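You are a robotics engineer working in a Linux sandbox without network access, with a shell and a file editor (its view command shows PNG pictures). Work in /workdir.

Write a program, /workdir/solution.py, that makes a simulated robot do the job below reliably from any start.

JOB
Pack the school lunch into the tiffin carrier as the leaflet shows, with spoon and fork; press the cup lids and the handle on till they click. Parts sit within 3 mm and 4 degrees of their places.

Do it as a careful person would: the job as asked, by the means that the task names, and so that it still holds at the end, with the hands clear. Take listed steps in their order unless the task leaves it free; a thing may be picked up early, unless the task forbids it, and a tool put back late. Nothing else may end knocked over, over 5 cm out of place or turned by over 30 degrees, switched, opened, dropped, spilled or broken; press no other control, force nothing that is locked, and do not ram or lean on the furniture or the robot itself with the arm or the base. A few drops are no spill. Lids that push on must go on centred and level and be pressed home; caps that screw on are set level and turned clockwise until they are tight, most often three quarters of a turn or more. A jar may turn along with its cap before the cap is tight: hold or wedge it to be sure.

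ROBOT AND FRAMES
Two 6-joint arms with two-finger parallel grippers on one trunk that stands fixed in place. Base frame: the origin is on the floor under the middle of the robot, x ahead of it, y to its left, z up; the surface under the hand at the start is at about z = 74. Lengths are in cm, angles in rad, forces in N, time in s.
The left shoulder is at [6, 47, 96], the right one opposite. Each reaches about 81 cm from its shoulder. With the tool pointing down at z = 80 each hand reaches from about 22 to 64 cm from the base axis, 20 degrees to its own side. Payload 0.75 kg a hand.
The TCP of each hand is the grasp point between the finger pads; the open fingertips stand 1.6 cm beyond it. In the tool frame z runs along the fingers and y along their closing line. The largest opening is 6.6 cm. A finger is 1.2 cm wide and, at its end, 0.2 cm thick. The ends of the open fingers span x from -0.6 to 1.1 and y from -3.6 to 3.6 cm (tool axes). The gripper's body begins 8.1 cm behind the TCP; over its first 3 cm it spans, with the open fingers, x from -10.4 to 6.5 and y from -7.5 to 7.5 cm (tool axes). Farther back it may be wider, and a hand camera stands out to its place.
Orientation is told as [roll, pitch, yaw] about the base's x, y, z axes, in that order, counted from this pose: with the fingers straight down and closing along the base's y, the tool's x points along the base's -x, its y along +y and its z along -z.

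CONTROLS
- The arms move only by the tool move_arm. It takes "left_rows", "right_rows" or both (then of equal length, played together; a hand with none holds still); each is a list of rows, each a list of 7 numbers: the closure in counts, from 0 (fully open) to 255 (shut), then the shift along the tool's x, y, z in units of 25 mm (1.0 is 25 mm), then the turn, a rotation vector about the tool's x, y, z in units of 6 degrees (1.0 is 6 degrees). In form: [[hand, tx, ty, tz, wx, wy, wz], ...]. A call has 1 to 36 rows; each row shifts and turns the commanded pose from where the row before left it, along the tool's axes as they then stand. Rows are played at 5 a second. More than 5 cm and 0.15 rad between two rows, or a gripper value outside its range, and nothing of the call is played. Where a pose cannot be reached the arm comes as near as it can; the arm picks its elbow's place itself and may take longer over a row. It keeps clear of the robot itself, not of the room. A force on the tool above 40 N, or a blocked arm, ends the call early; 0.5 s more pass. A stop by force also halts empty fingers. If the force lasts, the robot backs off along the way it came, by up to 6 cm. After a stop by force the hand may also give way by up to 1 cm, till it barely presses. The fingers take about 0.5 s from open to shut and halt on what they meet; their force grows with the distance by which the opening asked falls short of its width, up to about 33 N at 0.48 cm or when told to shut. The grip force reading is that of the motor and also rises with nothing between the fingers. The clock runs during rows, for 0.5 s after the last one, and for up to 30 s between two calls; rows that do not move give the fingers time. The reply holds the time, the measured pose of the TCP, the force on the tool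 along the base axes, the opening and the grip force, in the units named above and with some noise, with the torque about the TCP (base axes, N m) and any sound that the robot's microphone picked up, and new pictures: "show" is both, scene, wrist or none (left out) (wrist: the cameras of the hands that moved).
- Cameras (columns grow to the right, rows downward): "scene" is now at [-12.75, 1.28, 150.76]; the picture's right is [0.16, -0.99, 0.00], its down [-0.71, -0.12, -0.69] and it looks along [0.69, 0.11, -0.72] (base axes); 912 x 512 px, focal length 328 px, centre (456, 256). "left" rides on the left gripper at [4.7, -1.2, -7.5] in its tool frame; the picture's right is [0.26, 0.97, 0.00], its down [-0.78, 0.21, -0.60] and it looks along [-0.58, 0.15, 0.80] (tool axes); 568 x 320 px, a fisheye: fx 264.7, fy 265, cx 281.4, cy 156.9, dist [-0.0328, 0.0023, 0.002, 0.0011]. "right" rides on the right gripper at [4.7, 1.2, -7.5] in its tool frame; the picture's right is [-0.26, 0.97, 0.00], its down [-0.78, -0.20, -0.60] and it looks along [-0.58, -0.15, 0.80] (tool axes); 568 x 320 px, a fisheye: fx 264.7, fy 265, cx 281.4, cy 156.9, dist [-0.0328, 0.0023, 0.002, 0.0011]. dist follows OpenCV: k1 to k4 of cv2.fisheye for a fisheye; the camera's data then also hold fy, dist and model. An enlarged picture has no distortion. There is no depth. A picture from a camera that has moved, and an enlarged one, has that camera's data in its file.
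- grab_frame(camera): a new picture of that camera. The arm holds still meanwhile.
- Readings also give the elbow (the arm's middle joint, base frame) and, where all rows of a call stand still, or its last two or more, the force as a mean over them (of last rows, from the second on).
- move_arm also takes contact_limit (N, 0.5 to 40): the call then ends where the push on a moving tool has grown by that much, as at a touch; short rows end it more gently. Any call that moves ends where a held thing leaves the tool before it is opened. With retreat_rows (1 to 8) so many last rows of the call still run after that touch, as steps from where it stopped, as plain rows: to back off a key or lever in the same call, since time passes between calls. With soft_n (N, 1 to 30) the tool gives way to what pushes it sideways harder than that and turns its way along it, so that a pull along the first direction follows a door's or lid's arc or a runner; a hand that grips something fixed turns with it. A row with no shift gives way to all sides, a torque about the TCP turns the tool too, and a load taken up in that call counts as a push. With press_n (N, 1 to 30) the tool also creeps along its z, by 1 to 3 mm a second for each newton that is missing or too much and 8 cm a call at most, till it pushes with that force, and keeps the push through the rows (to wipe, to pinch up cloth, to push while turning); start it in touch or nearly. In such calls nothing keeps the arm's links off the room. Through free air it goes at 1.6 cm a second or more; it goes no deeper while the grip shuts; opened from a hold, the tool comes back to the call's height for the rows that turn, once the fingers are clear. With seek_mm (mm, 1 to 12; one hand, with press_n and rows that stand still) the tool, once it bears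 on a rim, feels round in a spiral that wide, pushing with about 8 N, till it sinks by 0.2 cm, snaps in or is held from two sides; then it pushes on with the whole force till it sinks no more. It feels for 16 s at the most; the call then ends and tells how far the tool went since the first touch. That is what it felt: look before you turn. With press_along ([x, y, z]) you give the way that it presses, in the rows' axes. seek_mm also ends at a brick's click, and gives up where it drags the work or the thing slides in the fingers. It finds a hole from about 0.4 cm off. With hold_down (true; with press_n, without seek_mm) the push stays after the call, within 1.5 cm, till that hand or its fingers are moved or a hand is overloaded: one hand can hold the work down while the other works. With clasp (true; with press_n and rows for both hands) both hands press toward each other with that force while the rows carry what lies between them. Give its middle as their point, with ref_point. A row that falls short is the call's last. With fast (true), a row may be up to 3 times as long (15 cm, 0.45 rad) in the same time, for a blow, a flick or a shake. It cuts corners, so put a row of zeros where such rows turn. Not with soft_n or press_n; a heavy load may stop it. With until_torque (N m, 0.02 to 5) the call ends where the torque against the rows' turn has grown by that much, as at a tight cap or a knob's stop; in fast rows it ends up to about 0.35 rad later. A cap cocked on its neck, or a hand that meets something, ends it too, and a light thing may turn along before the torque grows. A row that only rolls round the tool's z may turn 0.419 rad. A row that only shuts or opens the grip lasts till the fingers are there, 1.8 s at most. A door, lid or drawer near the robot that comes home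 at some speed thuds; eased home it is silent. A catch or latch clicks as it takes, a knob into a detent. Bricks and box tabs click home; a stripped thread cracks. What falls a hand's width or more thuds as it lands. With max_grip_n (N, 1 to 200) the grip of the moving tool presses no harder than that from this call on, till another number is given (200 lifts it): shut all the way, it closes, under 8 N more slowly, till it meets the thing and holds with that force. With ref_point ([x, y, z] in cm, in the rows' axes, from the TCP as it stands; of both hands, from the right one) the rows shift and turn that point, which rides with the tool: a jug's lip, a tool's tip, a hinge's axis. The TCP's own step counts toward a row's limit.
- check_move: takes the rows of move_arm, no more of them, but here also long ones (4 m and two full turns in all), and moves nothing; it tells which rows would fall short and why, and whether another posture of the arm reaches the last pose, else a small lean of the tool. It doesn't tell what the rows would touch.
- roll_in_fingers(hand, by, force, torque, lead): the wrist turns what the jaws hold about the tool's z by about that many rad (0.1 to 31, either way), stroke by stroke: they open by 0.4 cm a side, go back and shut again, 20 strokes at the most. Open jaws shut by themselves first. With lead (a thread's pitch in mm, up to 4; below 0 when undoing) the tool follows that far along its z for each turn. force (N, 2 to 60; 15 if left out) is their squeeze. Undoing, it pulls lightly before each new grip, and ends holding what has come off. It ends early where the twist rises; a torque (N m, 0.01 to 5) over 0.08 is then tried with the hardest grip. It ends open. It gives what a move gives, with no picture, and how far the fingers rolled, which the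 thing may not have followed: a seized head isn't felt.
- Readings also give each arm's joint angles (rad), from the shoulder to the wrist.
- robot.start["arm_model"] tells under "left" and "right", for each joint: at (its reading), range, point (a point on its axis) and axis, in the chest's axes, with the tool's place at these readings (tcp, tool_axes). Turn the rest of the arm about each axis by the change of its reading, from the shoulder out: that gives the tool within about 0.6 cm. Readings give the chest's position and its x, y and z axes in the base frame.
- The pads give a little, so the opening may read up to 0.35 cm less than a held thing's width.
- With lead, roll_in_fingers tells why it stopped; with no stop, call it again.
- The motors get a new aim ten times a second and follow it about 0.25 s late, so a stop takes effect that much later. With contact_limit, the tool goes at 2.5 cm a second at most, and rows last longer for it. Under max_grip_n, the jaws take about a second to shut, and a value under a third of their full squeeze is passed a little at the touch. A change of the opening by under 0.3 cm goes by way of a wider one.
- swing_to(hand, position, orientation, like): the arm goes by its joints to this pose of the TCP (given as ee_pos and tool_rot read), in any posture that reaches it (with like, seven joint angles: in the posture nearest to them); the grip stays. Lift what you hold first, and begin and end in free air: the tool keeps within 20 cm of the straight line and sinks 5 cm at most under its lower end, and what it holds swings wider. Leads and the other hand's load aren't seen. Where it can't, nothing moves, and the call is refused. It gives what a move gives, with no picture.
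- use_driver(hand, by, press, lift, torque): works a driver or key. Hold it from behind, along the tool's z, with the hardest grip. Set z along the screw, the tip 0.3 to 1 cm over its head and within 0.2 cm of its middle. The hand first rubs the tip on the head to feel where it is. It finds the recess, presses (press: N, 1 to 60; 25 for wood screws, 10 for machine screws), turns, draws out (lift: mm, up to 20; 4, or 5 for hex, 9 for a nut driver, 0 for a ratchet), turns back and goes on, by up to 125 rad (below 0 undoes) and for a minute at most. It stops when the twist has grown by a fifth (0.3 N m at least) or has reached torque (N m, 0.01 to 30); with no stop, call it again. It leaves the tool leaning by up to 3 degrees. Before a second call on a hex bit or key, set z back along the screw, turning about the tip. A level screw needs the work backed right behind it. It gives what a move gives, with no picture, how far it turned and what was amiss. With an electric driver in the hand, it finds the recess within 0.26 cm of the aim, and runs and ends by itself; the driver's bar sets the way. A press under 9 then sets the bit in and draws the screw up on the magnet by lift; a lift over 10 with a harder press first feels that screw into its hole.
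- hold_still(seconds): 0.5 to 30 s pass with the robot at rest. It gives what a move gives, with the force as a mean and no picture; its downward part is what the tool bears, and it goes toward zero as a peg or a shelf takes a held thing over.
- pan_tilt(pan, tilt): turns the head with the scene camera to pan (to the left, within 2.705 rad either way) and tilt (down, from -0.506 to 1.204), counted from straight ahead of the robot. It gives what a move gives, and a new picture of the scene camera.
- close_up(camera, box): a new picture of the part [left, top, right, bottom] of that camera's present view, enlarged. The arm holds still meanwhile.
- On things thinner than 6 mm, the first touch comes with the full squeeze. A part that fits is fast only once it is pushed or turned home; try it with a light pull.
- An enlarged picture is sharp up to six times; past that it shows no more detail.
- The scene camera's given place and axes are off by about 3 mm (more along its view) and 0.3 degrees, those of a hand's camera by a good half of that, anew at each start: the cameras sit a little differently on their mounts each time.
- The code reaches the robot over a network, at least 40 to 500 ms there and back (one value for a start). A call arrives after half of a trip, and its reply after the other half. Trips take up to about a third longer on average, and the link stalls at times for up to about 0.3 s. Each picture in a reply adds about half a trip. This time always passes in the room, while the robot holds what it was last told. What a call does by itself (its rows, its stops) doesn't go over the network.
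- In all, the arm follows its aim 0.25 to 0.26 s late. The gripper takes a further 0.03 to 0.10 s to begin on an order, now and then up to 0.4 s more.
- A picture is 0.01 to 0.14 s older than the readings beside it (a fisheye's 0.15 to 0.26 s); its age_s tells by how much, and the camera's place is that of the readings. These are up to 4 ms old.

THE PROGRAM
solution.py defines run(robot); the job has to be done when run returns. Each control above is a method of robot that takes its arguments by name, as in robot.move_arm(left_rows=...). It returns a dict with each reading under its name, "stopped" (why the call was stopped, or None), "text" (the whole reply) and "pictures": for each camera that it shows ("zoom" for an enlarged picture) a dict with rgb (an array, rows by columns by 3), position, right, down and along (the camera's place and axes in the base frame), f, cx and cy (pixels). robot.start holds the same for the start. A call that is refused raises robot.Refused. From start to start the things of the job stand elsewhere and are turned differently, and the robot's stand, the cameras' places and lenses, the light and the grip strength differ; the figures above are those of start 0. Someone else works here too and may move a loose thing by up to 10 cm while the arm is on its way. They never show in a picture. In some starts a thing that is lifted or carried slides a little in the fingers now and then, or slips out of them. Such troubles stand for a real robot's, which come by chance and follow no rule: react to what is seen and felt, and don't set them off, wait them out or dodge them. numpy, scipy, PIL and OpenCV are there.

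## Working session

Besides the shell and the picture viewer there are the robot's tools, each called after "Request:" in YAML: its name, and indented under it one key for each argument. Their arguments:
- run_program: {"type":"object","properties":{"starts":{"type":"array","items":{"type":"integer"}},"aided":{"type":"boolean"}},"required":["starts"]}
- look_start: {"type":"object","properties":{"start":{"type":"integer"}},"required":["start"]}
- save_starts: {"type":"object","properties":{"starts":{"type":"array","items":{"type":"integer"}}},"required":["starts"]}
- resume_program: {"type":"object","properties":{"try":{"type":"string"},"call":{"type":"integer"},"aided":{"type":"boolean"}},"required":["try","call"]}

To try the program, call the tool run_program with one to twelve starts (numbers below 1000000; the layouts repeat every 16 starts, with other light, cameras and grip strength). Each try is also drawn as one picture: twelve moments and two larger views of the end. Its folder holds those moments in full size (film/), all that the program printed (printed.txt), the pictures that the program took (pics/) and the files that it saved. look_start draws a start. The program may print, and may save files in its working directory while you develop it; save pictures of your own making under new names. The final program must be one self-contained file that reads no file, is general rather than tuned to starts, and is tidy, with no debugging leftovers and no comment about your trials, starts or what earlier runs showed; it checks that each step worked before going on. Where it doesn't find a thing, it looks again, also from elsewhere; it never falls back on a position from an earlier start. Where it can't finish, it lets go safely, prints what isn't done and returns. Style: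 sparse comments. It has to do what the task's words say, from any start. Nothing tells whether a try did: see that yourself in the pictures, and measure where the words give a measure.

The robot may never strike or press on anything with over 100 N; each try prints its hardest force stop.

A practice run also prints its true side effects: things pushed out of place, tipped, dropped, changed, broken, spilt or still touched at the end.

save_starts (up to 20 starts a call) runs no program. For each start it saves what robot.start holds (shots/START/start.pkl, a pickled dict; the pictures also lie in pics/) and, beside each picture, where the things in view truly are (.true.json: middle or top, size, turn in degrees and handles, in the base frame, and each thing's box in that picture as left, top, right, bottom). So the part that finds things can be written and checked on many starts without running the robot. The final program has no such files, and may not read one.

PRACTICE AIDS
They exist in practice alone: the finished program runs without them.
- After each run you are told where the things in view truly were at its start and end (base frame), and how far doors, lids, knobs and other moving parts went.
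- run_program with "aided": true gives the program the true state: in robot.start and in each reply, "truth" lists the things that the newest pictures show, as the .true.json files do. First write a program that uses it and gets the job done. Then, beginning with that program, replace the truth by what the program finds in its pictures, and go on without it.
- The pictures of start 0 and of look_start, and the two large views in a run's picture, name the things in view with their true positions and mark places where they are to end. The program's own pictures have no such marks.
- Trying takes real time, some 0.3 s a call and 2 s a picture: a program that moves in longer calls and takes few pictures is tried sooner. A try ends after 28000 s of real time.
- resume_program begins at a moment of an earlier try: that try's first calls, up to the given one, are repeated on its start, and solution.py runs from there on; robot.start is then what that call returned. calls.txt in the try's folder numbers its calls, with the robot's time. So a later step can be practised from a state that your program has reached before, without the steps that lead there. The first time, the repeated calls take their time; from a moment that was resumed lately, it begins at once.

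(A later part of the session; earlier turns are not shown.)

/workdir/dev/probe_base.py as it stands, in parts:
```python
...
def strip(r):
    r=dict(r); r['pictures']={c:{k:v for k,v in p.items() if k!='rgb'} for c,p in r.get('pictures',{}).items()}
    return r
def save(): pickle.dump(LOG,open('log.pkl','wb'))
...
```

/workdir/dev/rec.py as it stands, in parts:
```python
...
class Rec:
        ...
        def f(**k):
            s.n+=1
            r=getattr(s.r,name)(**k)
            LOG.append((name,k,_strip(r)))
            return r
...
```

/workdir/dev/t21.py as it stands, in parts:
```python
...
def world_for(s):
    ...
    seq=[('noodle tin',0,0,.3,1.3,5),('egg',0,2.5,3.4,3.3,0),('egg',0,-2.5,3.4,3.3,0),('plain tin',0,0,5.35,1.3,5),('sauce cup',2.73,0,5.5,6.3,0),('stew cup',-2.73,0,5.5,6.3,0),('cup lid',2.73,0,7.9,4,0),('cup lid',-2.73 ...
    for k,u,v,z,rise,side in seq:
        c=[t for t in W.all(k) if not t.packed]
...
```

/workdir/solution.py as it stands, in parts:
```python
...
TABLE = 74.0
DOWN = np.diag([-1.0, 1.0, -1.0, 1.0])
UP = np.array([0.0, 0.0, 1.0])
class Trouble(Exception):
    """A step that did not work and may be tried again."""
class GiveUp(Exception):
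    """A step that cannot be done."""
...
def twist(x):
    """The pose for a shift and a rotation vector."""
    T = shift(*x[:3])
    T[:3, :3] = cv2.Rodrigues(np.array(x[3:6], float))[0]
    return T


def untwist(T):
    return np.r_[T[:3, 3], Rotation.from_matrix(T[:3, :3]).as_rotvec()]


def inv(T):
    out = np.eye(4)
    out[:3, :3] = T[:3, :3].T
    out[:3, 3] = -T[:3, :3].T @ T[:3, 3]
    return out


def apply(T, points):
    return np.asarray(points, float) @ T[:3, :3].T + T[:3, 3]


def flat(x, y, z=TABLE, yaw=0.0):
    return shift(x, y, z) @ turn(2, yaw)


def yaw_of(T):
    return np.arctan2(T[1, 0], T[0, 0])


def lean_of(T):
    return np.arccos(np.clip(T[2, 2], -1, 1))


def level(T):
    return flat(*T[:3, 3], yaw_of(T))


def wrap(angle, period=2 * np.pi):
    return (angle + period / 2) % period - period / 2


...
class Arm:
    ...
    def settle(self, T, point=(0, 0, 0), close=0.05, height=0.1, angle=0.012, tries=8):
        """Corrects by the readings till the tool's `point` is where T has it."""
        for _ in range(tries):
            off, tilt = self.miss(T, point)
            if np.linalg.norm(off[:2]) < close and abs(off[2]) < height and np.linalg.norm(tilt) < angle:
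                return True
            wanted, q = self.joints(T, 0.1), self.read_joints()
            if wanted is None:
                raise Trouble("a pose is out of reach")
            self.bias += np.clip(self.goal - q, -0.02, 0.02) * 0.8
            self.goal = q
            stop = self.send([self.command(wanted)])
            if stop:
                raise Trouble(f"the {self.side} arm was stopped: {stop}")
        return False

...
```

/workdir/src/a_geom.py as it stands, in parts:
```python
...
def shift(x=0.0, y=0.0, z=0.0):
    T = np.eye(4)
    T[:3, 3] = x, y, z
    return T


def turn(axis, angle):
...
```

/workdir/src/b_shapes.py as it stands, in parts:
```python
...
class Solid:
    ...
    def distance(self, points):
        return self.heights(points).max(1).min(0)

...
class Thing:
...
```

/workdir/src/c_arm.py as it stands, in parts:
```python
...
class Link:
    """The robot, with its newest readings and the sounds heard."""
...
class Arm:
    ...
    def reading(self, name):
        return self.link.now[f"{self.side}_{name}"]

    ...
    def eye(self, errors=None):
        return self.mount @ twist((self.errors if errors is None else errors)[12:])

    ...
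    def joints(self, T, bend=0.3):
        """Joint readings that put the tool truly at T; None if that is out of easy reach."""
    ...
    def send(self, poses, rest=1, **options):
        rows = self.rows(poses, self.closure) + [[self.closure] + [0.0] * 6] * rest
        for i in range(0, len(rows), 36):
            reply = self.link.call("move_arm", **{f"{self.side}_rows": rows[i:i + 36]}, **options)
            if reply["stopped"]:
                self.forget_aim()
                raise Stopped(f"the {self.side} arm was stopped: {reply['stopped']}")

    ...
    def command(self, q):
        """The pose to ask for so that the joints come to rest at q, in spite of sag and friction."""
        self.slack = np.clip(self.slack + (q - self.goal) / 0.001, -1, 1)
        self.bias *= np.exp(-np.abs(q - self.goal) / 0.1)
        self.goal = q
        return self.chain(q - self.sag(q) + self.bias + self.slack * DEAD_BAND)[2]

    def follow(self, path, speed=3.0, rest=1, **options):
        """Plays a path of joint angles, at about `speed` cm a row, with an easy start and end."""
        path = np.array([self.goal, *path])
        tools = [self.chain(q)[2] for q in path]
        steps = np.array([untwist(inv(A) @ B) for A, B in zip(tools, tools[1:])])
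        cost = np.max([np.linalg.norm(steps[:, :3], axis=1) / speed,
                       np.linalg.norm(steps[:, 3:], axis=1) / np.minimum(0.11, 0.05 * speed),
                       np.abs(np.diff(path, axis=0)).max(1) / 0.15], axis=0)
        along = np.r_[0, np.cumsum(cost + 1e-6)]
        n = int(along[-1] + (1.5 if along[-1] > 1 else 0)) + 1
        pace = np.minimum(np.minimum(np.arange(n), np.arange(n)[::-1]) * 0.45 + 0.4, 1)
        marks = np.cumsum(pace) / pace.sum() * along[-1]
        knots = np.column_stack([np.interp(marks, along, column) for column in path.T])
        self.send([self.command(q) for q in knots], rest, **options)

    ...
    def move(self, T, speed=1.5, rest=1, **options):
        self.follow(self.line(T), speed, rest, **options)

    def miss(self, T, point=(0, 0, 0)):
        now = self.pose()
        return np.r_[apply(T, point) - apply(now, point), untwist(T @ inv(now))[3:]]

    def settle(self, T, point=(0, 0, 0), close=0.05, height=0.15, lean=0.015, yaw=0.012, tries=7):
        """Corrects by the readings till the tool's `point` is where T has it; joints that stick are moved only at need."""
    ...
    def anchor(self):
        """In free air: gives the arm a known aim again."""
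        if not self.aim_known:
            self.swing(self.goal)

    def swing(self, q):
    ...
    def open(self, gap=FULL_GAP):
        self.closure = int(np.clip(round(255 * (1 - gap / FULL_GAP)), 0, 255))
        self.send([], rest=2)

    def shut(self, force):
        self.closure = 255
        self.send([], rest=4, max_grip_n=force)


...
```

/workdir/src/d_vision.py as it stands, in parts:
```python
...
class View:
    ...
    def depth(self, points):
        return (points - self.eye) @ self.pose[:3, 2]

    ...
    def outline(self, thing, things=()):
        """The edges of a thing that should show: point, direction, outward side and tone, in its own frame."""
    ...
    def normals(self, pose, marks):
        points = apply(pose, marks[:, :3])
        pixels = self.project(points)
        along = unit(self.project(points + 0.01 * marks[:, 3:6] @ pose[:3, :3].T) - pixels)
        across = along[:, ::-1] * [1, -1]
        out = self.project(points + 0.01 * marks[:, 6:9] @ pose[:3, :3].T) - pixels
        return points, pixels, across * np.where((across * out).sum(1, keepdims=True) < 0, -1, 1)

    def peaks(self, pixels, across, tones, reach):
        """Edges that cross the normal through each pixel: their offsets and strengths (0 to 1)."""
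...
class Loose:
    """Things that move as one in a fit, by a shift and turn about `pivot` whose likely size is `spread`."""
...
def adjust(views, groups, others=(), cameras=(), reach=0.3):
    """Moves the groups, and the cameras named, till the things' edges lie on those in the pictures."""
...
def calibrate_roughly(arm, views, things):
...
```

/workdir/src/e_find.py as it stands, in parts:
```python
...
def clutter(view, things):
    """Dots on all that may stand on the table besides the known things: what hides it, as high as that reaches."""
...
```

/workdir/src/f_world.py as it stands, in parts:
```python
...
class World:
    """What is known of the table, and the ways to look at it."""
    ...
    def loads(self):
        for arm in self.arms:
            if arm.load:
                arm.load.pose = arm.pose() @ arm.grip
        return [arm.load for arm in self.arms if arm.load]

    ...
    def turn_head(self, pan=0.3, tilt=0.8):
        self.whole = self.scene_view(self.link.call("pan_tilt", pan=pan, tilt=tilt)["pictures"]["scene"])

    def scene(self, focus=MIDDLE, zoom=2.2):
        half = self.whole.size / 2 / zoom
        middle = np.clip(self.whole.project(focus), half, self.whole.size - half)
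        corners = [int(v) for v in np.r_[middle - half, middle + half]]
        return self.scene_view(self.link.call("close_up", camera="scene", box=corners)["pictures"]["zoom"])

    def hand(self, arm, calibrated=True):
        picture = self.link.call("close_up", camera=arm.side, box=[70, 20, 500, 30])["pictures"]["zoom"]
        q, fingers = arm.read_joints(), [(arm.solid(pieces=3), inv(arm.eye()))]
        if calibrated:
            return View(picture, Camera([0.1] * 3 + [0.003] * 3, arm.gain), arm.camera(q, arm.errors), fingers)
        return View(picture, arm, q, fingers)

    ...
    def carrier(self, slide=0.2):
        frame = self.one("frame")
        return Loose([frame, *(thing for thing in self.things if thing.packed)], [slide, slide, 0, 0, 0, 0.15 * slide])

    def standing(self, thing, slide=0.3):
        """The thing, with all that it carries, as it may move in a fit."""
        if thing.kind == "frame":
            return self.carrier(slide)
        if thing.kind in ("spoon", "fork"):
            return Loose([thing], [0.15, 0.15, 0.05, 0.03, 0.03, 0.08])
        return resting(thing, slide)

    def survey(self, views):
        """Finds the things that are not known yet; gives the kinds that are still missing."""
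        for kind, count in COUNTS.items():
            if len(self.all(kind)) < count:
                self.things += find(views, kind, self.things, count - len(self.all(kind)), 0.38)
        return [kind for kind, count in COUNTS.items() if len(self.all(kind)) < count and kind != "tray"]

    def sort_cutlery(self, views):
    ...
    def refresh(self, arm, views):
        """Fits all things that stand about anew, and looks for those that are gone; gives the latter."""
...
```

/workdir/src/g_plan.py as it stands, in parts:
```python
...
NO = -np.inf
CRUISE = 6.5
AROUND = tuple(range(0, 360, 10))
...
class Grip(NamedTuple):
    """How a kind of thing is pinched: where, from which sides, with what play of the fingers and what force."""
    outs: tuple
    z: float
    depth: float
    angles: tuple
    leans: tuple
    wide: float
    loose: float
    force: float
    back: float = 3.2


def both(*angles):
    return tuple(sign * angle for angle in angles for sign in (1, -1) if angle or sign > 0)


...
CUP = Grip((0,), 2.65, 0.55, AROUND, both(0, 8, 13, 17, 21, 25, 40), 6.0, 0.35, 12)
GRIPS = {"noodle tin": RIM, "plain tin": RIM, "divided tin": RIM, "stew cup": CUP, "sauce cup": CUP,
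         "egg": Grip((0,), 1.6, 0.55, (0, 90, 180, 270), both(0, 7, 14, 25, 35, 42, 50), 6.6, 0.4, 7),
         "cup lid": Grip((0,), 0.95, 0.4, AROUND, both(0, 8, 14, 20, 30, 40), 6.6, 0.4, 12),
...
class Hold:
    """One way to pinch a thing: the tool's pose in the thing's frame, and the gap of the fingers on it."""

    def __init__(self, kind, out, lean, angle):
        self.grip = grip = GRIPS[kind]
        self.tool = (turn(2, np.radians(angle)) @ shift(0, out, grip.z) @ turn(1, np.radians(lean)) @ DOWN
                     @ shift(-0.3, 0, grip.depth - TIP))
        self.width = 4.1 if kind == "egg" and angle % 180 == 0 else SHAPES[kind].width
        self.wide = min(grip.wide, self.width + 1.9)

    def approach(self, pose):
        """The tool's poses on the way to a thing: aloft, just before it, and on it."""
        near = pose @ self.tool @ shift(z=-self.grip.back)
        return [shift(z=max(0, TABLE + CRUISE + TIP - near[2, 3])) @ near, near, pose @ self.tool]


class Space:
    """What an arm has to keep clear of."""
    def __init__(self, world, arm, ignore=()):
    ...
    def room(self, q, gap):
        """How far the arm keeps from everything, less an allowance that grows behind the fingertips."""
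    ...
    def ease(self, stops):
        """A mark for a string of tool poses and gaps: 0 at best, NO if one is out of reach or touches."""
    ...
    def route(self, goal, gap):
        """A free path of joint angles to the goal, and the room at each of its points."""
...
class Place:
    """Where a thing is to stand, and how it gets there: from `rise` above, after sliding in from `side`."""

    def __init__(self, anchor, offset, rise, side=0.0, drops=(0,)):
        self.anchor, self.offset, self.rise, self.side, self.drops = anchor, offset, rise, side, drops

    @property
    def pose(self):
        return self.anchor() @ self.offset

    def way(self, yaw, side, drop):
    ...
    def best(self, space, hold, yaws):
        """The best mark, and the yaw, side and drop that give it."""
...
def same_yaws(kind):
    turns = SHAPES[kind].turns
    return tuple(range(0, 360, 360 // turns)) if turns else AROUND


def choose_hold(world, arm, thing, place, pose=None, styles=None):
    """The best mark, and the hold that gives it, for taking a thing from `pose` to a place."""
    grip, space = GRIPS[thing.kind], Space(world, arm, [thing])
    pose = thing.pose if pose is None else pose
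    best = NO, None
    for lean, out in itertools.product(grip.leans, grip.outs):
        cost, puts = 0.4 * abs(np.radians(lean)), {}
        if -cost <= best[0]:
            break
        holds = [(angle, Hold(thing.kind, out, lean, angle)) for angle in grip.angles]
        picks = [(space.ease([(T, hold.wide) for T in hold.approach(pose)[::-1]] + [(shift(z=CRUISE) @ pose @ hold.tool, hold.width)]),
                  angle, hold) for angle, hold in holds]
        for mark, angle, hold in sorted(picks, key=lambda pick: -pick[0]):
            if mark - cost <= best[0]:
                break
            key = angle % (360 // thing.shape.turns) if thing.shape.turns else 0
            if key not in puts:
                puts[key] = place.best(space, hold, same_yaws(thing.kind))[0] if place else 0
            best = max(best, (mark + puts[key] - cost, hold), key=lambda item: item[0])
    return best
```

```bash
cd /workdir; python3 - <<'E'
s=open('src/g_plan.py').read()
s=s.replace("    back: float = 3.2\n","    back: float = 3.2\n    cants: tuple = (0,)\n")
s=s.replace("both(0, 7, 14, 25, 35, 42, 50), 6.6, 0.4, 7)","both(0, 7, 14, 25, 35, 42, 50), 6.6, 0.4, 7, cants=both(0, 8, 16))")
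s=s.replace("def __init__(self, kind, out, lean, angle):","def __init__(self, kind, out, lean, cant, angle):")
s=s.replace("""turn(1, np.radians(lean)) @ DOWN
                     @ shift""","""turn(1, np.radians(lean))
                     @ turn(0, np.radians(cant)) @ DOWN @ shift""")
s=s.replace("""    for lean, out in itertools.product(grip.leans, grip.outs):
        cost, puts = 0.4 * abs(np.radians(lean)), {}
        if -cost <= best[0]:
            break
        holds = [(angle, Hold(thing.kind, out, lean, angle)) for angle in grip.angles]""","""    for cant, lean, out in itertools.product(grip.cants, grip.leans, grip.outs):
        cost, puts = 0.007 * abs(lean) + 0.03 * abs(cant), {}
        if -cost <= best[0]:
            continue
        holds = [(angle, Hold(thing.kind, out, lean, cant, angle)) for angle in grip.angles]""")
s=s.replace("def choose_hold(world, arm, thing, place, pose=None, styles=None):","def choose_hold(world, arm, thing, place, pose=None):")
open('src/g_plan.py','w').write(s)
E
cd dev; sed -i 's/    for k,u,v,z,rise,side in seq:/    for k,u,v,z,rise,side in seq[:int(os.environ.get("N",99))]:/' t21.py; export OMP_NUM_THREADS=1 OPENBLAS_NUM_THREADS=1; N=3 python3 t21.py 9 11 6 7 12 13
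```

```text
9 3s noo -0.0/-0.0 l0 | egg NONE | egg -0.4/-0.3 l7 w5
11 3s noo -0.0/-0.0 l0 | egg NONE | eggR -0.4/-0.3 l7 w5
6 2s noo -0.0/-0.0 l0 | egg -0.4/-0.4 l7 w5 | egg -0.4/-0.3 l7 w5
7 4s noo -0.2/-0.2 l0 | egg -0.5/-0.4 l7 w5 | egg -0.4/-0.3 l7 w5
12 2s noo -0.0/-0.0 l0 | egg -0.4/-0.3 l7 w5 | egg -0.4/-0.3 l7 w5
13 2s noo -0.0/-0.0 l0 | egg -0.8/-0.5 l14 d0.3 w5 | egg -0.4/-0.3 l7 w5
```

```bash
cd /workdir/dev; cat > t22.py <<'E'
from t21 import *
for s in (9,11):
    W,L,R=world_for(s); f=W.one('frame'); W.things=[f]; t=Thing('noodle tin',f.pose@shift(0,0,.3)); W.things.append(t); S=Space(W,L); res=[]
    for lean in range(-60,61,5):
      for cant in range(-40,41,8):
        for a in range(0,360,15):
            if a%90 not in (0,15,75): continue
            h=Hold('egg',0,lean,cant,a); T=f.pose@shift(0,2.5,3.4)@h.tool; Q=[L.joints(P) for P in (T,T@shift(z=-3.2),shift(z=3.3)@T)]
            if any(q is None for q in Q): continue
            w=2*np.hypot(2.55*np.sin(np.radians(a)),2.05*np.cos(np.radians(a)))
            res.append((round(min(S.room(q,w+g) for q,g in zip(Q,(.4,.4,0))),2),lean,cant,a,round(min(q[2]-L.crook for q in Q),2)))
    res.sort(reverse=True); print(s,f.pose[:2,3],[tuple(map(float,r)) for r in res[:8]]); print([tuple(map(float,r)) for r in res if r[2]==0][:6]); print([tuple(map(float,r)) for r in res if abs(r[2])<=16 and r[3]%90==0][:6])
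E
python3 t22.py
```

```text
9 [55.7 23.4] [(0.39, -45.0, 0.0, 90.0, 1.49), (0.2, 40.0, 0.0, 270.0, 1.45), (0.19, 5.0, 32.0, 0.0, 1.28), (0.19, 5.0, 0.0, 90.0, 0.31), (0.19, 5.0, -32.0, 180.0, 1.38), (0.17, 45.0, 0.0, 270.0, 1.51), (0.16, 10.0, -24.0, 195.0, 1.27), (0.16, -50.0, 0.0, 90.0, 1.54)]
[(0.39, -45.0, 0.0, 90.0, 1.49), (0.2, 40.0, 0.0, 270.0, 1.45), (0.19, 5.0, 0.0, 90.0, 0.31), (0.17, 45.0, 0.0, 270.0, 1.51), (0.16, -50.0, 0.0, 90.0, 1.54), (-0.04, 0.0, 0.0, 15.0, 0.59)]
[(0.39, -45.0, 0.0, 90.0, 1.49), (0.2, 40.0, 0.0, 270.0, 1.45), (0.19, 5.0, 0.0, 90.0, 0.31), (0.17, 45.0, 0.0, 270.0, 1.51), (0.16, -50.0, 0.0, 90.0, 1.54), (-0.11, -40.0, 0.0, 90.0, 1.43)]
11 [57.5 23.2] [(0.39, -45.0, 0.0, 90.0, 1.43), (0.2, 40.0, 0.0, 270.0, 1.39), (0.19, 5.0, 32.0, 0.0, 1.21), (0.19, 5.0, -32.0, 180.0, 1.3), (0.17, 45.0, 0.0, 270.0, 1.44), (0.16, 10.0, -24.0, 195.0, 1.18), (0.16, -50.0, 0.0, 90.0, 1.48), (0.14, 0.0, 32.0, 0.0, 1.25)]
[(0.39, -45.0, 0.0, 90.0, 1.43), (0.2, 40.0, 0.0, 270.0, 1.39), (0.17, 45.0, 0.0, 270.0, 1.44), (0.16, -50.0, 0.0, 90.0, 1.48), (-0.04, 0.0, 0.0, 15.0, 0.35), (-0.05, 0.0, 0.0, 165.0, 0.39)]
[(0.39, -45.0, 0.0, 90.0, 1.43), (0.2, 40.0, 0.0, 270.0, 1.39), (0.17, 45.0, 0.0, 270.0, 1.44), (0.16, -50.0, 0.0, 90.0, 1.48), (-0.11, -40.0, 0.0, 90.0, 1.36), (-0.18, 50.0, 0.0, 270.0, 1.49)]
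```

```bash
cd /workdir; python3 - <<'E'
s=open('src/g_plan.py').read()
s=s.replace("    cants: tuple = (0,)\n","")
s=s.replace("both(0, 7, 14, 25, 35, 42, 50), 6.6, 0.4, 7, cants=both(0, 8, 16))","both(0, 6, 10, 15, 25, 35, 41, 45, 50), 6.6, 0.4, 7)")
s=s.replace("def __init__(self, kind, out, lean, cant, angle):","def __init__(self, kind, out, lean, angle):")
s=s.replace("""turn(1, np.radians(lean))
                     @ turn(0, np.radians(cant)) @ DOWN @ shift""","""turn(1, np.radians(lean)) @ DOWN
                     @ shift""")
s=s.replace("""    for cant, lean, out in itertools.product(grip.cants, grip.leans, grip.outs):
        cost, puts = 0.007 * abs(lean) + 0.03 * abs(cant), {}
        if -cost <= best[0]:
            continue
        holds = [(angle, Hold(thing.kind, out, lean, cant, angle)) for angle in grip.angles]""","""    for lean, out in itertools.product(grip.leans, grip.outs):
        cost = 0.007 * abs(lean)
        if -cost <= best[0]:
            break
        holds = [(angle, Hold(thing.kind, out, lean, angle)) for angle in grip.angles]""")
s=s.replace("""            key = angle % (360 // thing.shape.turns) if thing.shape.turns else 0
            if key not in puts:
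                puts[key] = place.best(space, hold, same_yaws(thing.kind))[0] if place else 0
            best = max(best, (mark + puts[key] - cost, hold), key=lambda item: item[0])""","""            key = arm, lean, out, angle % (360 // thing.shape.turns) if thing.shape.turns else 0
            if place and key not in place.marks:
                place.marks[key] = place.best(space, hold, same_yaws(thing.kind))[0]
            best = max(best, (mark - cost + (place.marks[key] if place else 0), hold), key=lambda item: item[0])""")
s=s.replace("""    def __init__(self, anchor, offset, rise, side=0.0, drops=(0,)):
        self.anchor, self.offset, self.rise, self.side, self.drops = anchor, offset, rise, side, drops

    @property
    def pose(self):
        return self.anchor() @ self.offset
""","""    def __init__(self, anchor, offset, rise=CRUISE, side=0.0, drops=(0,)):
        self.anchor, self.offset, self.rise, self.side, self.drops = anchor, offset, rise, side, drops
        self.marks = {}

    @property
    def pose(self):
        return self.anchor.pose @ self.offset if self.anchor else self.offset
""")
open('src/g_plan.py','w').write(s)
s=open('src/c_arm.py').read()
s=s.replace('''        """Plays a path of joint angles, at about `speed` cm a row, with an easy start and end."""''','''        """Plays a path of joint angles, at about `speed` cm a row, with an easy start and end."""''')
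open('src/c_arm.py','w').write(s)
E
cat > src/h_job.py <<'E'


# ---------------------------------------------------------------- the job

PARKED = {"left": (25, 58, 112), "right": (30, -35, 105)}
# Poses from which a hand camera sees the table: place, yaw, and lean about the tool's y and x.
LOOKOUTS = {"left": [(34, 46, 98, -0.2, 0.3, 0.0), (46, 48, 100, 0.9, 0.2, -0.2), (44, 38, 102, -1.3, 0.0, 0.3),
                     (40, 30, 100, 0.2, -0.2, -0.4), (47, 24, 102, -0.6, -0.1, 0.0), (38, 20, 99, -2.0, 0.4, -0.3),
                     (42, 12, 100, 0.7, -0.2, -0.5), (36, 6, 100, -0.9, -0.4, 0.1)],
            "right": [(32, -14, 100, 0.5, -0.2, 0.0), (38, -10, 101, -0.8, 0.1, 0.4), (46, -8, 101, 0.6, -0.4, 0.0),
                      (42, 0, 100, 1.9, 0.1, -0.4), (36, 4, 100, 1.0, -0.2, 0.3), (30, -4, 100, -0.2, 0.3, 0.3)]}
# What goes where in the frame, in the leaflet's order: kind, place, and the height to come in from.
LEAFLET = [("noodle tin", 0, 0, 0.3, 1.2), ("egg", 0, 2.5, 3.4, 3.3), ("egg", 0, -2.5, 3.4, 3.3), ("plain tin", 0, 0, 5.35, 1.2),
           ("sauce cup", 2.73, 0, 5.5, 6.3), ("stew cup", -2.73, 0, 5.5, 6.3), ("cup lid", 2.73, 0, 8.0, 3.8),
           ("cup lid", -2.73, 0, 8.0, 3.8), ("divided tin", 0, 0, 10.4, 1.2), ("fritter", 2.18, 2.18, 10.55, 6.3),
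           ("fritter", -2.18, 2.18, 10.55, 6.3), ("fritter", 2.18, -2.18, 10.55, 6.3), ("fritter", -2.18, -2.18, 10.55, 6.3),
           ("lid", 0, 0, 15.45, 1.2), ("handle", 0, 0, 18.2, 2.3), ("spoon", -POCKET, 0, 8.5, 5.8), ("fork", POCKET, 0, 8.5, 5.8)]
DROPS = {"fritter": (0.6, 1.0, 1.4, 1.8, 2.3), "spoon": (0, 0.6, 1.2, 2.0), "fork": (0, 0.6, 1.2, 2.0)}


class Job:
    def __init__(self, robot):
        self.link = Link(robot)
        self.arms = self.left, self.right = Arm(self.link, "left"), Arm(self.link, "right")
        self.world = World(self.link, self.arms)
        self.done = 0

    def travel(self, arm, T):
        goal = arm.joints(T)
        if goal is None:
            raise Trouble("a pose is out of reach")
        path, rooms = Space(self.world, arm).route(goal, arm.gap)
        arm.follow(path, np.clip(1.5 * rooms, 0.8, 4.0))
        arm.nudge = np.eye(4)

    def park(self, arm):
        T = flat(*PARKED[arm.side]) @ DOWN
        if np.linalg.norm(arm.pose()[:3, 3] - T[:3, 3]) > 6:
            self.travel(arm, T)

    def begin(self):
        world = self.world
        for arm in self.arms[::-1]:
            arm.swing(arm.joints(flat(*PARKED[arm.side]) @ DOWN))
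        world.turn_head()
        overview = world.scene()
        missing = world.survey([overview])
        if missing:
            raise GiveUp(f"I can't find: {', '.join(missing)}")
        world.clutter = clutter(world.whole, world.things)
        views = [overview]
        for arm in self.arms[::-1]:
            own = []
            for x, y, z, yaw, pitch, roll in LOOKOUTS[arm.side]:
                T = flat(x, y, z + 2, yaw) @ turn(1, pitch) @ turn(0, roll) @ DOWN
                if arm.joints(T) is not None:
                    self.travel(arm, T)
                    own.append(world.hand(arm, calibrated=False))
            calibrate_roughly(arm, own, world.things)
            views += own
            if arm is self.right:
                self.park(arm)
        groups = [world.standing(thing, 1.0) for thing in world.things]
        adjust(views, groups, cameras=[world.head, *self.arms], reach=0.8)
        world.sort_cutlery(views)
        frame = world.one("frame")
        frame.pose = flat(*frame.pose[:3, 3], wrap(yaw_of(frame.pose) + np.pi / 4, np.pi) - np.pi / 4)

    def take(self, arm, thing, hold):
        world = self.world
        self.travel(arm, hold.approach(thing.pose)[0])
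        arm.open(hold.wide)
        if world.refresh(arm, [world.hand(arm), world.scene()]):
            raise Trouble("something has been moved")
        arm.move(hold.approach(thing.pose)[1])
        views, group = [world.hand(arm)], world.standing(thing)
        world.fit(arm, views, [group], 0.2)
        _, near, on = hold.approach(thing.pose)
        arm.settle(near, close=0.15, height=0.4, lean=0.03, yaw=0.03)
        arm.move(on, 1.0)
        arm.settle(on, close=0.1, height=0.1, lean=0.025, yaw=0.025)
        arm.shut(hold.grip.force)
        if abs(arm.gap - hold.width) > 0.5:
            raise Trouble(f"the {thing.kind} is not between the fingers")
        arm.load, arm.grip = thing, inv(arm.pose()) @ thing.pose
        arm.grip[1, 3] = inv(hold.tool)[1, 3]
        arm.move(shift(z=CRUISE) @ on)
        self.sight(arm, [], 0.6)

    def sight(self, arm, groups, reach=0.3):
        """Measures how the load sits in the fingers, and where the groups are from it."""
        world, load = self.world, arm.load
        world.loads()
        held = Loose([load], np.array([0.6, 0.3, 0.6, 0.1, 0.15, 0.1]) * reach, arm.pose())
        views = [world.hand(arm), world.scene(load.pose[:3, 3] + UP * 2, 5)]
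        world.fit(arm, views, [held, *groups], reach)

    def bring(self, arm, pose, speed=1.0, **limits):
        T = pose @ inv(arm.grip)
        arm.move(T, speed)
        return arm.settle(T, arm.grip[:3, 3], **limits)

    def put(self, arm, hold, place):
        world, thing = self.world, arm.load
        _, way = place.best(Space(world, arm), hold, same_yaws(thing.kind))
        if way is None:
            raise Trouble("the place is not free")
        self.travel(arm, place.way(*way)[0] @ inv(arm.grip))
        if place.anchor:
            self.sight(arm, [world.carrier()])
            self.bring(arm, place.way(*way)[0], height=0.25)
            if place.side:
                self.bring(arm, place.way(*way)[1], height=0.25)
            elif thing.kind not in ("handle", "spoon", "fork"):
                self.bring(arm, shift(z=0.8) @ place.way(*way)[-1], height=0.25)
            self.sight(arm, [world.carrier(0.1)], 0.15)
            self.bring(arm, shift(z=0.8 if place.rise > 2.5 or place.side else place.rise - 0.4) @ place.way(*way)[-1]
                       if thing.kind not in ("spoon", "fork") else shift(z=-0.4) @ place.way(*way)[0], height=0.2)
        arm.move(place.way(*way)[-1] @ inv(arm.grip), 0.5)
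        if thing.kind == "handle":
            self.push(arm)
        world.loads()
        arm.open(arm.gap + hold.grip.loose + 0.2)
        arm.load = None
        thing.pose = place.way(*way)[-1] @ shift(z=-way[2])
        arm.move(arm.pose(arm.goal) @ shift(z=-hold.grip.back), 1.0)
        group = Loose([thing], [0.3, 0.3, 0.2, 0.05, 0.05, 0.1 * bool(thing.shape.turns)])
        world.fit(arm, [world.hand(arm), world.scene(thing.pose[:3, 3] + UP * 2, 5)], [group, world.carrier(0.1)])
        thing.packed = bool(place.anchor)

    def push(self, arm):
        self.link.heard = ""
        for force in (8, 14, 20, 26, 32):
            arm.push = force
            arm.send([arm.command(arm.goal)])
            if "click" in self.link.heard:
                break
        arm.push = 0
        arm.send([arm.command(arm.goal)])

    def press(self, arm, thing):
        space = Space(self.world, arm, [thing])
        tools = [level(thing.pose) @ flat(0, 0, thing.shape.height, np.radians(yaw)) @ DOWN @ shift(-0.27, 0, -TIP) for yaw in AROUND]
        mark, T = max(((space.ease([(T, 0), (shift(z=3) @ T, 0)]), T) for T in tools), key=lambda item: item[0])
        arm.move(shift(z=3) @ arm.pose(arm.goal))
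        arm.shut(200)
        self.travel(arm, shift(z=3) @ T)
        arm.move(shift(z=0.5) @ T)
        arm.settle(shift(z=0.5) @ T, (0.27, 0, TIP), close=0.08)
        arm.move(shift(z=-0.3) @ T, 0.4)
        self.push(arm)
        arm.move(shift(z=3) @ T)

    def free_spots(self, thing):
        others = [other for other in self.world.things if other is not thing]
        dots = np.vstack([self.world.clutter] + [other.dots() for other in others])
        spots = np.stack(np.meshgrid(np.arange(30, 62.0), np.arange(-8, 58.0)), -1).reshape(-1, 2)
        room = np.minimum(cKDTree(dots[:, :2]).query(spots)[0], spots[:, 0] - 26) - thing.shape.radius
        for tray in self.world.all("tray"):
            room[tray.shape.hull.distance(apply(inv(tray.pose), np.c_[spots, np.full(len(spots), TABLE + 0.4)])) < 0] = 0
        reach = np.linalg.norm(spots - self.left.shoulder[:2], axis=1)
        marks = np.minimum(room, 4) - 0.25 * np.maximum(reach - 48, 0) - 0.05 * np.linalg.norm(spots - thing.pose[:2, 3], axis=1)
        chosen = []
        for i in np.argsort(-marks):
            if room[i] > 1 and all(np.linalg.norm(spots[i] - spot) > 4 for spot in chosen):
                chosen.append(spots[i])
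        return chosen[:14]

    def relay(self, thing, place):
        """Sets a thing down where the left hand can take it to its place."""
        world, best = self.world, (NO,)
        yaws = np.arange(0, 2 * np.pi / thing.shape.turns, np.pi / 4) if thing.shape.turns else [0]
        takers = [arm for arm in self.arms if choose_hold(world, arm, thing, None)[1]]
        for tried, spot in enumerate(self.free_spots(thing)):
            for yaw in yaws:
                stop = Place(None, flat(*spot, yaw=yaw))
                onward = choose_hold(world, self.left, thing, place, stop.pose)[0]
                for arm in takers if onward > best[0] else []:
                    mark, hold = choose_hold(world, arm, thing, stop)
                    best = max(best, (mark + onward, arm, hold, stop), key=lambda item: item[0])
            if tried >= 2 and best[0] > NO:
                break
        if best[0] == NO:
            raise GiveUp(f"the {thing.kind} is out of reach")
        _, arm, hold, stop = best
        if arm is self.right:
            self.park(self.left)
        self.take(arm, thing, hold)
        self.put(arm, hold, stop)
        self.park(self.right)

    def pack(self, kind, u, v, z, rise):
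        world = self.world
        for attempt in range(4):
            place = Place(world.one("frame"), shift(u, v, z), rise, 5.0 * (SHAPES[kind].radius == 5.85), DROPS.get(kind, (0, 0.3)))
            choices = [(*choose_hold(world, self.left, thing, place), thing) for thing in world.all(kind) if not thing.packed]
            mark, hold, thing = max(choices, key=lambda choice: choice[0])
            if hold is None:
                self.relay(thing, place)
                continue
            self.take(self.left, thing, hold)
            self.put(self.left, hold, place)
            if kind == "cup lid":
                self.press(self.left, thing)
            return


def run(robot):
    job = Job(robot)
    job.begin()
    for step in LEAFLET:
        job.pack(*step)
E
cat > dev/harness.py <<'E'


# ================================================================ development harness
import json, os, pickle, time, traceback, sys
from PIL import Image
np.set_printoptions(linewidth=200, suppress=True, precision=2)
CFG = json.load(open('/workdir/dev/cfg.json'))
class D: n=0; t=0; pic=0; job=None; log=[]; truth={}; f=None; base=0
def say(*a):
    D.f.write('%4d %6.1f ' % (D.n, D.t) + ' '.join(str(x) for x in a) + '\n'); D.f.flush()
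class Rec:
    def __init__(s, robot): s.r=robot; s.start=robot.start; s.Refused=robot.Refused
    def __getattr__(s, name):
        def f(**k):
            r=getattr(s.r,name)(**k); D.n+=1; D.t=r.get('t',D.t)
            D.log.append((D.n,name,k,{a:b for a,b in r.items() if a not in('pictures','truth')}))
            if r.get('truth'): D.truth=r['truth']
            odd=[l for l in r['text'].splitlines() if not l.startswith(('t:','left_','right_','chest','head pan','left joints','right joints')) and 'times; it has' not in l and l.strip()]
            if r.get('stopped') or odd: say('REPLY',name,r.get('stopped'),' / '.join(odd)[:400])
            return r
        return f
def fmt(T): x=untwist(T); return '[%.2f %.2f %.2f | %.1f %.1f %.1f]'%(*x[:3],*np.degrees(x[3:]))
def overlay(view,things,others,margin=45):
    im=np.clip(cv2.cvtColor(view.hsv,cv2.COLOR_HSV2RGB)*255,0,255).astype(np.uint8); allp=[]
    for t in things:
        m=view.outline(t,others)
        if len(m)==0: continue
        P,u,n=view.normals(t.pose,m); o,s=view.peaks(u,n,m[:,9:],3); ok=((s>.2)&(abs(o)<np.maximum(1.1,.06*view.f/view.depth(P))[:,None])).any(1); allp.append(u)
        for p,g in zip(u,ok): im[int(p[1]+.5),int(p[0]+.5):int(p[0]+.5)+2]=(0,255,0) if g else (255,0,255)
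    if allp and view.size[0]>600:
        u=np.vstack(allp); a=max(int(u[:,0].min())-margin,0); im=im[:,a:int(u[:,0].max())+margin]
    return np.pad(im,((0,568-im.shape[0]),(0,0),(0,0)))
def wrap_method(cls,name,before=None,after=None):
    old=getattr(cls,name)
    def new(self,*a,**k):
        c=before(self,*a,**k) if before else None
        r=old(self,*a,**k)
        if after: after(self,r,c,*a,**k)
        return r
    setattr(cls,name,new)
def _fit(w,r,c,arm,views,groups,*a,**k):
    D.pic+=1; name='f%04d'%D.n
    Image.fromarray(np.hstack([overlay(v,[t for g in groups for t in g.things],w.things) for v in views])).save(name+'.jpg',quality=88)
    if CFG.get('dump'): pickle.dump((arm.side,c,[(v.state,v.f,v.centre,v.blockers) for v in views],[(t.kind,t.pose,t.packed) for t in w.things]),open(name+'.pkl','wb'))
    G=groups if len(groups)<4 else [g for g in groups if g.count>=25 and (g.support<.5 or np.abs(g.errors[:2]).max()>.25)]
    say('  fit',name,'cam',fmt(twist(views[0].owner.errors)),*['%s %.2f/%d %s'%(g.things[0].kind,g.support,g.count,fmt(twist(g.errors))) for g in G])
wrap_method(World,'fit',lambda w,*a,**k:[(t.kind,t.pose,t.packed) for t in w.things],_fit)
def _settle(arm,r,n0,T,point=(0,0,0),**k):
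    m=arm.miss(T,point); say('  settle',r,D.n-n0,'[%.2f %.2f %.2f | %.1f %.1f %.1f]'%(*m[:3],*np.degrees(m[3:])))
wrap_method(Arm,'settle',lambda *a,**k:D.n,_settle)
def _move(arm,r,c,T,*a,**k):
    m=arm.miss(T); say('  move z%.1f'%(T[2,3]-TABLE),'[%.2f %.2f %.2f | %.1f %.1f %.1f]'%(*m[:3],*np.degrees(m[3:])),'F',arm.reading('force'))
if CFG.get('moves'): wrap_method(Arm,'move',None,_move)
wrap_method(Arm,'shut',None,lambda arm,r,c,*a:say('  shut',arm.gap,arm.reading('finger_force')))
wrap_method(Job,'take',lambda j,arm,t,h:say('TAKE',arm.side,t.kind,t.pose[:3,3],'lean %.0f'%np.degrees(np.pi-lean_of(h.tool))),lambda j,r,c,arm,t,h:say('  grip off',fmt(arm.grip@h.tool),'gap',arm.gap))
def _put(j,r,t,arm,h,p):
    e=inv(p.pose)@t.pose; n=t.shape.turns
    say('PUT',t.kind,e[:3,3],'lean %.1f'%np.degrees(lean_of(e)),'yaw %.1f'%np.degrees(wrap(yaw_of(e),2*np.pi/n)) if n else '')
wrap_method(Job,'put',lambda j,arm,h,p:arm.load,_put)
def checkpoint(job,tag):
    rob,w=job.link.robot,job.world; job.link.robot=None; now=job.link.now; job.link.now={k:v for k,v in now.items() if k!='pictures'}
    keep=w.whole.hsv,w.whole.lab; w.whole.hsv=w.whole.lab=None; w.whole.maps={}
    class P(pickle.Pickler):
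        def persistent_id(s,o):
            if isinstance(o,Shape): return ('shape',[k for k,v in SHAPES.items() if v is o][0])
            if isinstance(o,type) and o.__name__ in globals() and globals()[o.__name__] is o and o.__module__==Job.__module__: return ('cls',o.__name__)
    P(open('ck_%s.pkl'%tag,'wb'),protocol=1).dump((job,D.n)); job.link.robot=rob; job.link.now=now; w.whole.hsv,w.whole.lab=keep
    say('CHECKPOINT',tag,'call',D.n,'cpu %.0f'%time.process_time())
def restore(path):
    class U(pickle.Unpickler):
        def persistent_load(s,p): return SHAPES[p[1]] if p[0]=='shape' else globals()[p[1]]
    return U(open(path,'rb')).load()
def _begin(j,r,c):
    for a in j.arms: say('calib',a.side,np.degrees(a.errors[:6]),a.errors[6:9],a.errors[12:15])
    say(' '.join('%s(%.1f,%.1f,%.0f)'%(t.kind,*t.pose[:2,3],np.degrees(yaw_of(t.pose))) for t in j.world.things))
wrap_method(Job,'begin',None,_begin)
def run(robot):
    D.f=open('log.txt','w'); rec=Rec(robot)
    try:
        if CFG.get('resume') and 'arm_model' not in robot.start or CFG.get('force_resume'):
            job,D.n=restore(CFG['resume']); job.link.robot=rec; job.link.now=robot.start
        else:
            job=Job(rec); job.begin(); checkpoint(job,'0')
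        D.job=job
        if CFG.get('script'): exec(open(CFG['script']).read(),globals(),{'job':job})
        else:
            while job.done<min(len(LEAFLET),CFG.get('stop',99)):
                job.pack(*LEAFLET[job.done]); job.done+=1; checkpoint(job,str(job.done))
    except BaseException:
        say(traceback.format_exc()[-1500:]); print(traceback.format_exc()[-300:])
    pickle.dump(D.log,open('log.pkl','wb'))
E
cat > build.py <<'E'
import glob,sys,json
src=''.join(open(f).read() for f in sorted(glob.glob('/workdir/src/*.py')))
if sys.argv[1:2]!=['final']:
    src+=open('/workdir/dev/harness.py').read()
    json.dump(eval('dict(%s)'%','.join(sys.argv[1:])),open('/workdir/dev/cfg.json','w'))
open('/workdir/solution.py','w').write(src); compile(src,'s','exec')
E
cat > dev/t23.py <<'E'
from t21 import *
W,L,R=world_for(2)
for a in (L,R):
    for x,y,z,yaw,p,r in LOOKOUTS[a.side]:
        T=flat(x,y,z+2,yaw)@turn(1,p)@turn(0,r)@DOWN; q=a.joints(T); C=T@a.eye(); hit=C[:3,3]+C[:3,2]*(74-C[2,3])/C[2,2]
        t0=time.time()
        if q is not None: path,rooms=Space(W,a).route(q,6.6); a.goal=q
        print(a.side,q,hit[:2],len(path),rooms.min(),'%.1f'%(time.time()-t0))
E
cd dev; python3 t23.py
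```

```text
left [ 0.06 -0.04  1.85 -0.04  1.63 -0.13] [44.05 48.45] 25 3.0 0.1
left [-0.16  0.14  1.55  0.28  1.46  0.72] [54.15 58.11] 10 3.0 0.0
left [ 0.32 -0.06  1.74 -0.18  1.22 -0.94] [66.19 18.42] 21 3.0 0.1
left [ 0.34 -0.15  1.94  0.29  1.    0.38] [71.97 29.3 ] 13 3.0 0.0
left [ 0.51  0.32  1.21  0.01  1.51 -0.09] [73.16 13.85] 24 3.0 0.1
left [ 0.81  0.51  1.08 -0.26  1.98 -1.18] [33.16 14.98] 13 3.0 0.0
left [ 0.83  0.17  1.58 -0.2   0.89  1.57] [73.34 24.42] 26 3.0 0.1
left [ 0.99  0.26  1.42 -0.15  1.08  0.16] [ 76.58 -23.55] 14 3.0 0.0
right [ 0.94  0.09  1.61 -0.09  1.27  0.46] [62.43 -4.84] 21 3.0 0.1
right [0.83 0.18 1.5  0.08 1.06 1.62] [ 54.26 -18.59] 11 3.0 0.0
right [ 0.8   0.44  1.1  -0.08  1.21  0.21] [91.21 12.21] 14 3.0 0.0
right [ 1.02  0.75  0.61 -0.33  1.53 -0.92] [52.   24.61] 16 3.0 0.0
right None [49.56 31.82] 16 3.0 0.0
right [0.9  0.35 1.28 0.4  1.38 1.1 ] [40.14 -3.47] 22 3.0 0.1
```

```bash
cd /workdir; python3 - <<'E'
s=open('src/h_job.py').read()
a=s.index('LOOKOUTS = '); b=s.index('# What goes where')
s=s[:a]+'''LOOKOUTS = {"left": [(32, 46, 100, -0.2, 0.3, 0.0), (48, 40, 102, 0.9, 0.2, -0.2), (48, 44, 103, -1.4, -0.1, 0.3),
                     (34, 28, 100, 0.1, -0.1, -0.4), (46, 25, 104, -0.7, 0.25, 0.0), (38, 22, 101, -2.0, 0.3, -0.3),
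                     (40, 8, 101, 0.8, 0.0, -0.5), (33, 8, 101, -0.8, 0.1, 0.2)],
            "right": [(30, -12, 101, 0.5, -0.1, 0.0), (38, -2, 102, -0.7, 0.25, 0.4), (42, -10, 102, 0.6, 0.1, 0.0),
                      (44, -8, 102, 1.9, 0.1, -0.4), (32, 0, 101, 1.0, -0.1, 0.3), (28, -4, 101, -0.1, 0.2, 0.3)]}
'''+s[b:]
s=s.replace("flat(x, y, z + 2, yaw)","flat(x, y, z, yaw)")
open('src/h_job.py','w').write(s)
E
cd dev; sed -i 's/z+2,yaw/z,yaw/' t23.py; python3 t23.py; cd ..; python3 build.py stop=1 moves=1
```

```text
left [ 0.07 -0.1   1.92 -0.04  1.62 -0.13] [42.05 48.45] 26 3.0 0.1
left [0.04 0.19 1.49 0.28 1.43 0.92] [56.15 50.11] 15 3.0 0.0
left [ 0.06  0.01  1.69  0.03  1.12 -1.33] [69.81 18.07] 21 3.0 0.1
left [ 0.42 -0.23  2.08  0.35  1.03  0.36] [58.3  24.53] 16 3.0 0.0
left [ 0.52  0.56  0.84 -0.05  1.99 -0.19] [58.81 20.94] 40 3.0 0.1
left [ 0.75  0.43  1.19 -0.19  1.9  -1.23] [31.88 14.35] 12 3.0 0.0
left [ 0.87  0.23  1.52 -0.06  0.9   1.7 ] [60.54 16.95] 28 3.0 0.1
left [ 1.04  0.53  0.99 -0.17  1.76  0.21] [52.62  2.85] 17 3.0 0.0
right [ 0.99  0.17  1.53 -0.05  1.36  0.5 ] [54.38 -5.21] 23 3.0 0.1
right [0.87 0.41 1.21 0.26 1.13 1.56] [50.18 -5.64] 11 3.0 0.0
right [0.79 0.74 0.57 0.02 1.93 0.2 ] [58.81 -4.72] 21 3.0 0.1
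right [ 0.9   0.46  1.11 -0.31  1.29 -0.97] [54.   16.61] 18 3.0 0.1
right [ 0.95  0.6   0.88  0.3   1.57 -0.05] [42.52 22.19] 9 3.0 0.0
right [0.97 0.31 1.37 0.33 1.3  1.04] [40.82 -2.73] 16 3.0 0.0
```

Request:
run_program:
  starts: [3]

```text
start 3: the program ran to its end; ended at 162 s after 82 calls; force stops 0; side effects: none; picture: runs/010_start3/film.png
truly, at the start (base frame, cm): tiffin carrier frame middle [52.9, 22.5, 83.8], turned -90.0 degrees; noodle tin middle [59.5, 38.7, 76.8], turned 89.0 degrees; plain tin middle [56.0, 53.4, 76.8], turned 98.0 degrees; divided tin middle [59.1, 5.7, 76.8], turned 106.0 degrees; tiffin carrier lid middle [59.4, -11.0, 75.4], turned 88.0 degrees; boiled egg half middle [30.5, 30.1, 75.0], turned -145.0 degrees; boiled egg half middle [47.3, 34.8, 75.0], turned -93.0 degrees; sweet rice fritter middle [28.8, 44.6, 75.4], turned 18.0 degrees; sweet rice fritter middle [32.6, 38.1, 75.9], turned 105.0 degrees; sweet rice fritter middle [37.8, 48.5, 75.8], turned -54.0 degrees; sweet rice fritter middle [32.5, 60.0, 75.4], turned -30.0 degrees; stew cup middle [32.7, 2.2, 75.5], turned -165.0 degrees; sauce cup middle [44.4, 5.8, 75.5], turned 37.0 degrees; tiffin spoon middle [34.7, -8.1, 81.1], turned -89.0 degrees; tiffin fork middle [41.1, -8.0, 81.1], turned -89.0 degrees; carrier handle middle [40.6, 23.1, 76.4], turned 85.0 degrees
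truly, at the end (base frame, cm): tiffin carrier frame middle [52.9, 22.5, 83.8], turned -90.0 degrees; noodle tin middle [52.9, 22.5, 77.2], turned -11.0 degrees; plain tin middle [56.0, 53.4, 76.8], turned 98.0 degrees; divided tin middle [59.1, 5.7, 76.8], turned 106.0 degrees; tiffin carrier lid middle [59.4, -11.0, 75.4], turned 88.0 degrees; boiled egg half middle [30.5, 30.1, 75.0], turned -145.0 degrees; boiled egg half middle [47.3, 34.8, 75.0], turned -93.0 degrees; sweet rice fritter middle [28.8, 44.6, 75.4], turned 18.0 degrees; sweet rice fritter middle [32.6, 38.1, 75.9], turned 105.0 degrees; sweet rice fritter middle [37.8, 48.5, 75.8], turned -54.0 degrees; sweet rice fritter middle [32.5, 60.0, 75.4], turned -30.0 degrees; stew cup middle [32.7, 2.2, 75.5], turned -165.0 degrees; sauce cup middle [44.4, 5.8, 75.5], turned 37.0 degrees; tiffin spoon middle [34.7, -8.1, 81.1], turned -89.0 degrees; tiffin fork middle [41.1, -8.0, 81.1], turned -89.0 degrees; carrier handle middle [40.6, 23.1, 76.4], turned 85.0 degrees
```

```bash
cd /workdir; cat runs/010_start3/log.txt; ls runs/010_start3 | tr '\n' ' '; cat mont.py
```

```text
  33   84.9 calib left [ 0.8  -0.07  0.2  -2.31  0.81  5.32] [ 0.38 -0.22  0.36] [-0.01  0.21 -0.1 ]
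  33   84.9 calib right [-0.67 -0.95  0.22  1.56  0.16  1.75] [-0.14 -0.17  0.  ] [-0.06  0.13 -0.48]
  33   84.9 frame(53.0,22.4,-90) noodle tin(59.7,38.7,-0) divided tin(59.1,5.5,15) plain tin(56.1,53.4,-0) lid(59.5,-11.3,0) stand(37.8,-7.9,91) handle(40.7,23.1,85) egg(30.5,30.1,34) egg(47.4,34.8,86) fritter(28.8,44.7,0) fritter(32.6,60.1,-0) fritter(37.9,48.5,-0) fritter(32.6,38.1,-0) sauce cup(44.4,5.6,-0) stew cup(32.5,2.0,-0) cup lid(32.7,-16.1,0) cup lid(31.4,12.9,0) tray(78.4,35.2,93) spoon(34.6,-8.4,89) fork(40.9,-7.8,88)
  33   84.9 CHECKPOINT 0 call 33 cpu 36
  33   84.9 TAKE left noodle tin [59.67 38.69 73.91] lean 0
  37  106.6   fit f0037 cam [-0.16 -0.01 0.09 | 0.1 -0.3 0.0]
  38  109.6   move z8.4 [0.20 -0.21 0.62 | -0.0 -0.7 -0.2] F [12.3, -2.5, -3.4]
  39  109.6   fit f0039 cam [0.00 -0.02 0.03 | 0.1 -0.0 -0.0] noodle tin 0.82/132 [0.04 -0.02 0.00 | 0.0 -0.0 -0.0]
  40  110.9   settle True 1 [0.01 0.11 -0.14 | 0.8 0.4 -0.2]
  41  112.8   move z5.2 [-0.09 0.33 -0.53 | 0.2 0.7 0.1] F [0.7, 0.0, 3.0]
  48  120.1   settle False 7 [0.09 -0.05 -0.02 | -1.2 0.0 0.0]
  49  121.7   shut 0.3 33.0
  50  123.8   move z11.7 [0.08 -0.18 0.86 | -0.1 -0.8 -0.3] F [1.6, -0.4, -7.8]
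  52  123.8   fit f0052 cam [-0.06 0.15 0.01 | -0.0 -0.0 0.0] noodle tin 0.73/254 [-0.19 -0.12 -0.11 | 0.1 -0.4 1.6]
  52  123.8   grip off [-0.05 -0.01 0.02 | 0.9 0.3 1.9] gap 0.3
  55  133.9   fit f0055 cam [0.02 0.08 -0.01 | -0.0 0.0 0.0] noodle tin 0.87/151 [-0.03 0.04 0.01 | -0.3 0.1 0.3] frame 0.87/87 [0.05 -0.05 0.00 | 0.0 0.0 0.5]
  56  135.5   move z6.8 [0.15 -0.03 0.25 | -0.2 -0.4 0.1] F [-7.8, 4.8, -1.1]
  59  138.6   settle True 3 [-0.03 -0.02 0.05 | -0.3 -0.3 0.1]
  60  140.8   move z6.8 [0.07 -0.14 0.16 | -0.4 -0.5 -0.3] F [-8.6, 4.0, -1.1]
  67  148.2   settle False 7 [-0.02 0.08 0.22 | 0.2 -0.3 0.0]
  69  148.2   fit f0069 cam [0.01 0.01 -0.02 | -0.0 0.1 0.0] noodle tin 0.89/159 [0.01 0.03 0.03 | -0.4 0.3 -0.0] frame 0.89/235 [-0.04 0.06 0.00 | -0.0 -0.0 -0.1]
  70  149.9   move z6.4 [0.20 -0.06 0.19 | 0.0 -0.1 -0.2] F [4.2, -3.4, 0.1]
  77  157.2   settle False 7 [0.23 0.03 0.10 | 0.5 -0.1 -0.0]
  78  158.7   move z5.6 [-0.15 0.21 -0.50 | 0.7 0.3 -0.6] F [-8.0, 4.5, 0.6]
  80  161.7   move z8.8 [-0.21 0.15 -0.19 | 0.3 0.3 -0.4] F [1.7, -1.1, -4.2]
  82  161.7   fit f0082 cam [-0.05 -0.07 0.11 | 0.0 -0.1 -0.0] noodle tin 0.83/275 [0.05 -0.04 0.17 | 0.1 0.1 0.0] frame 0.93/180 [-0.01 0.16 0.00 | -0.0 -0.0 0.7]
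  82  161.7 PUT noodle tin [ 0.05 -0.21  0.17] lean 0.1 
  82  161.7 CHECKPOINT 1 call 82 cpu 42
calls.txt ck_0.pkl ck_1.pkl f0037.jpg f0039.jpg f0052.jpg f0055.jpg f0069.jpg f0082.jpg film film.png log.pkl log.txt pics printed.txt solution.py import sys
from PIL import Image, ImageDraw
def mont(files,out,cols=2,scale=1.0):
    ims=[Image.open(f).convert('RGB') for f in files]
    ims=[i.resize((int(i.width*scale),int(i.height*scale)),Image.LANCZOS) for i in ims]
    w=max(i.width for i in ims);h=max(i.height for i in ims)
    rows=(len(ims)+cols-1)//cols
    M=Image.new('RGB',(w*cols,h*rows))
    for k,i in enumerate(ims):
        M.paste(i,((k%cols)*w,(k//cols)*h))
        ImageDraw.Draw(M).text(((k%cols)*w+3,(k//cols)*h+3),files[k].split('/')[-1],fill=(255,0,255))
    M.save(out)
if __name__=='__main__':
    mont(sys.argv[4:],sys.argv[1],int(sys.argv[2]),float(sys.argv[3]))
```

```bash
cd /workdir; python3 mont.py pics/a.png 2 0.75 runs/010_start3/f00{52,55,69,82}.jpg
```

```text
(no output)
```

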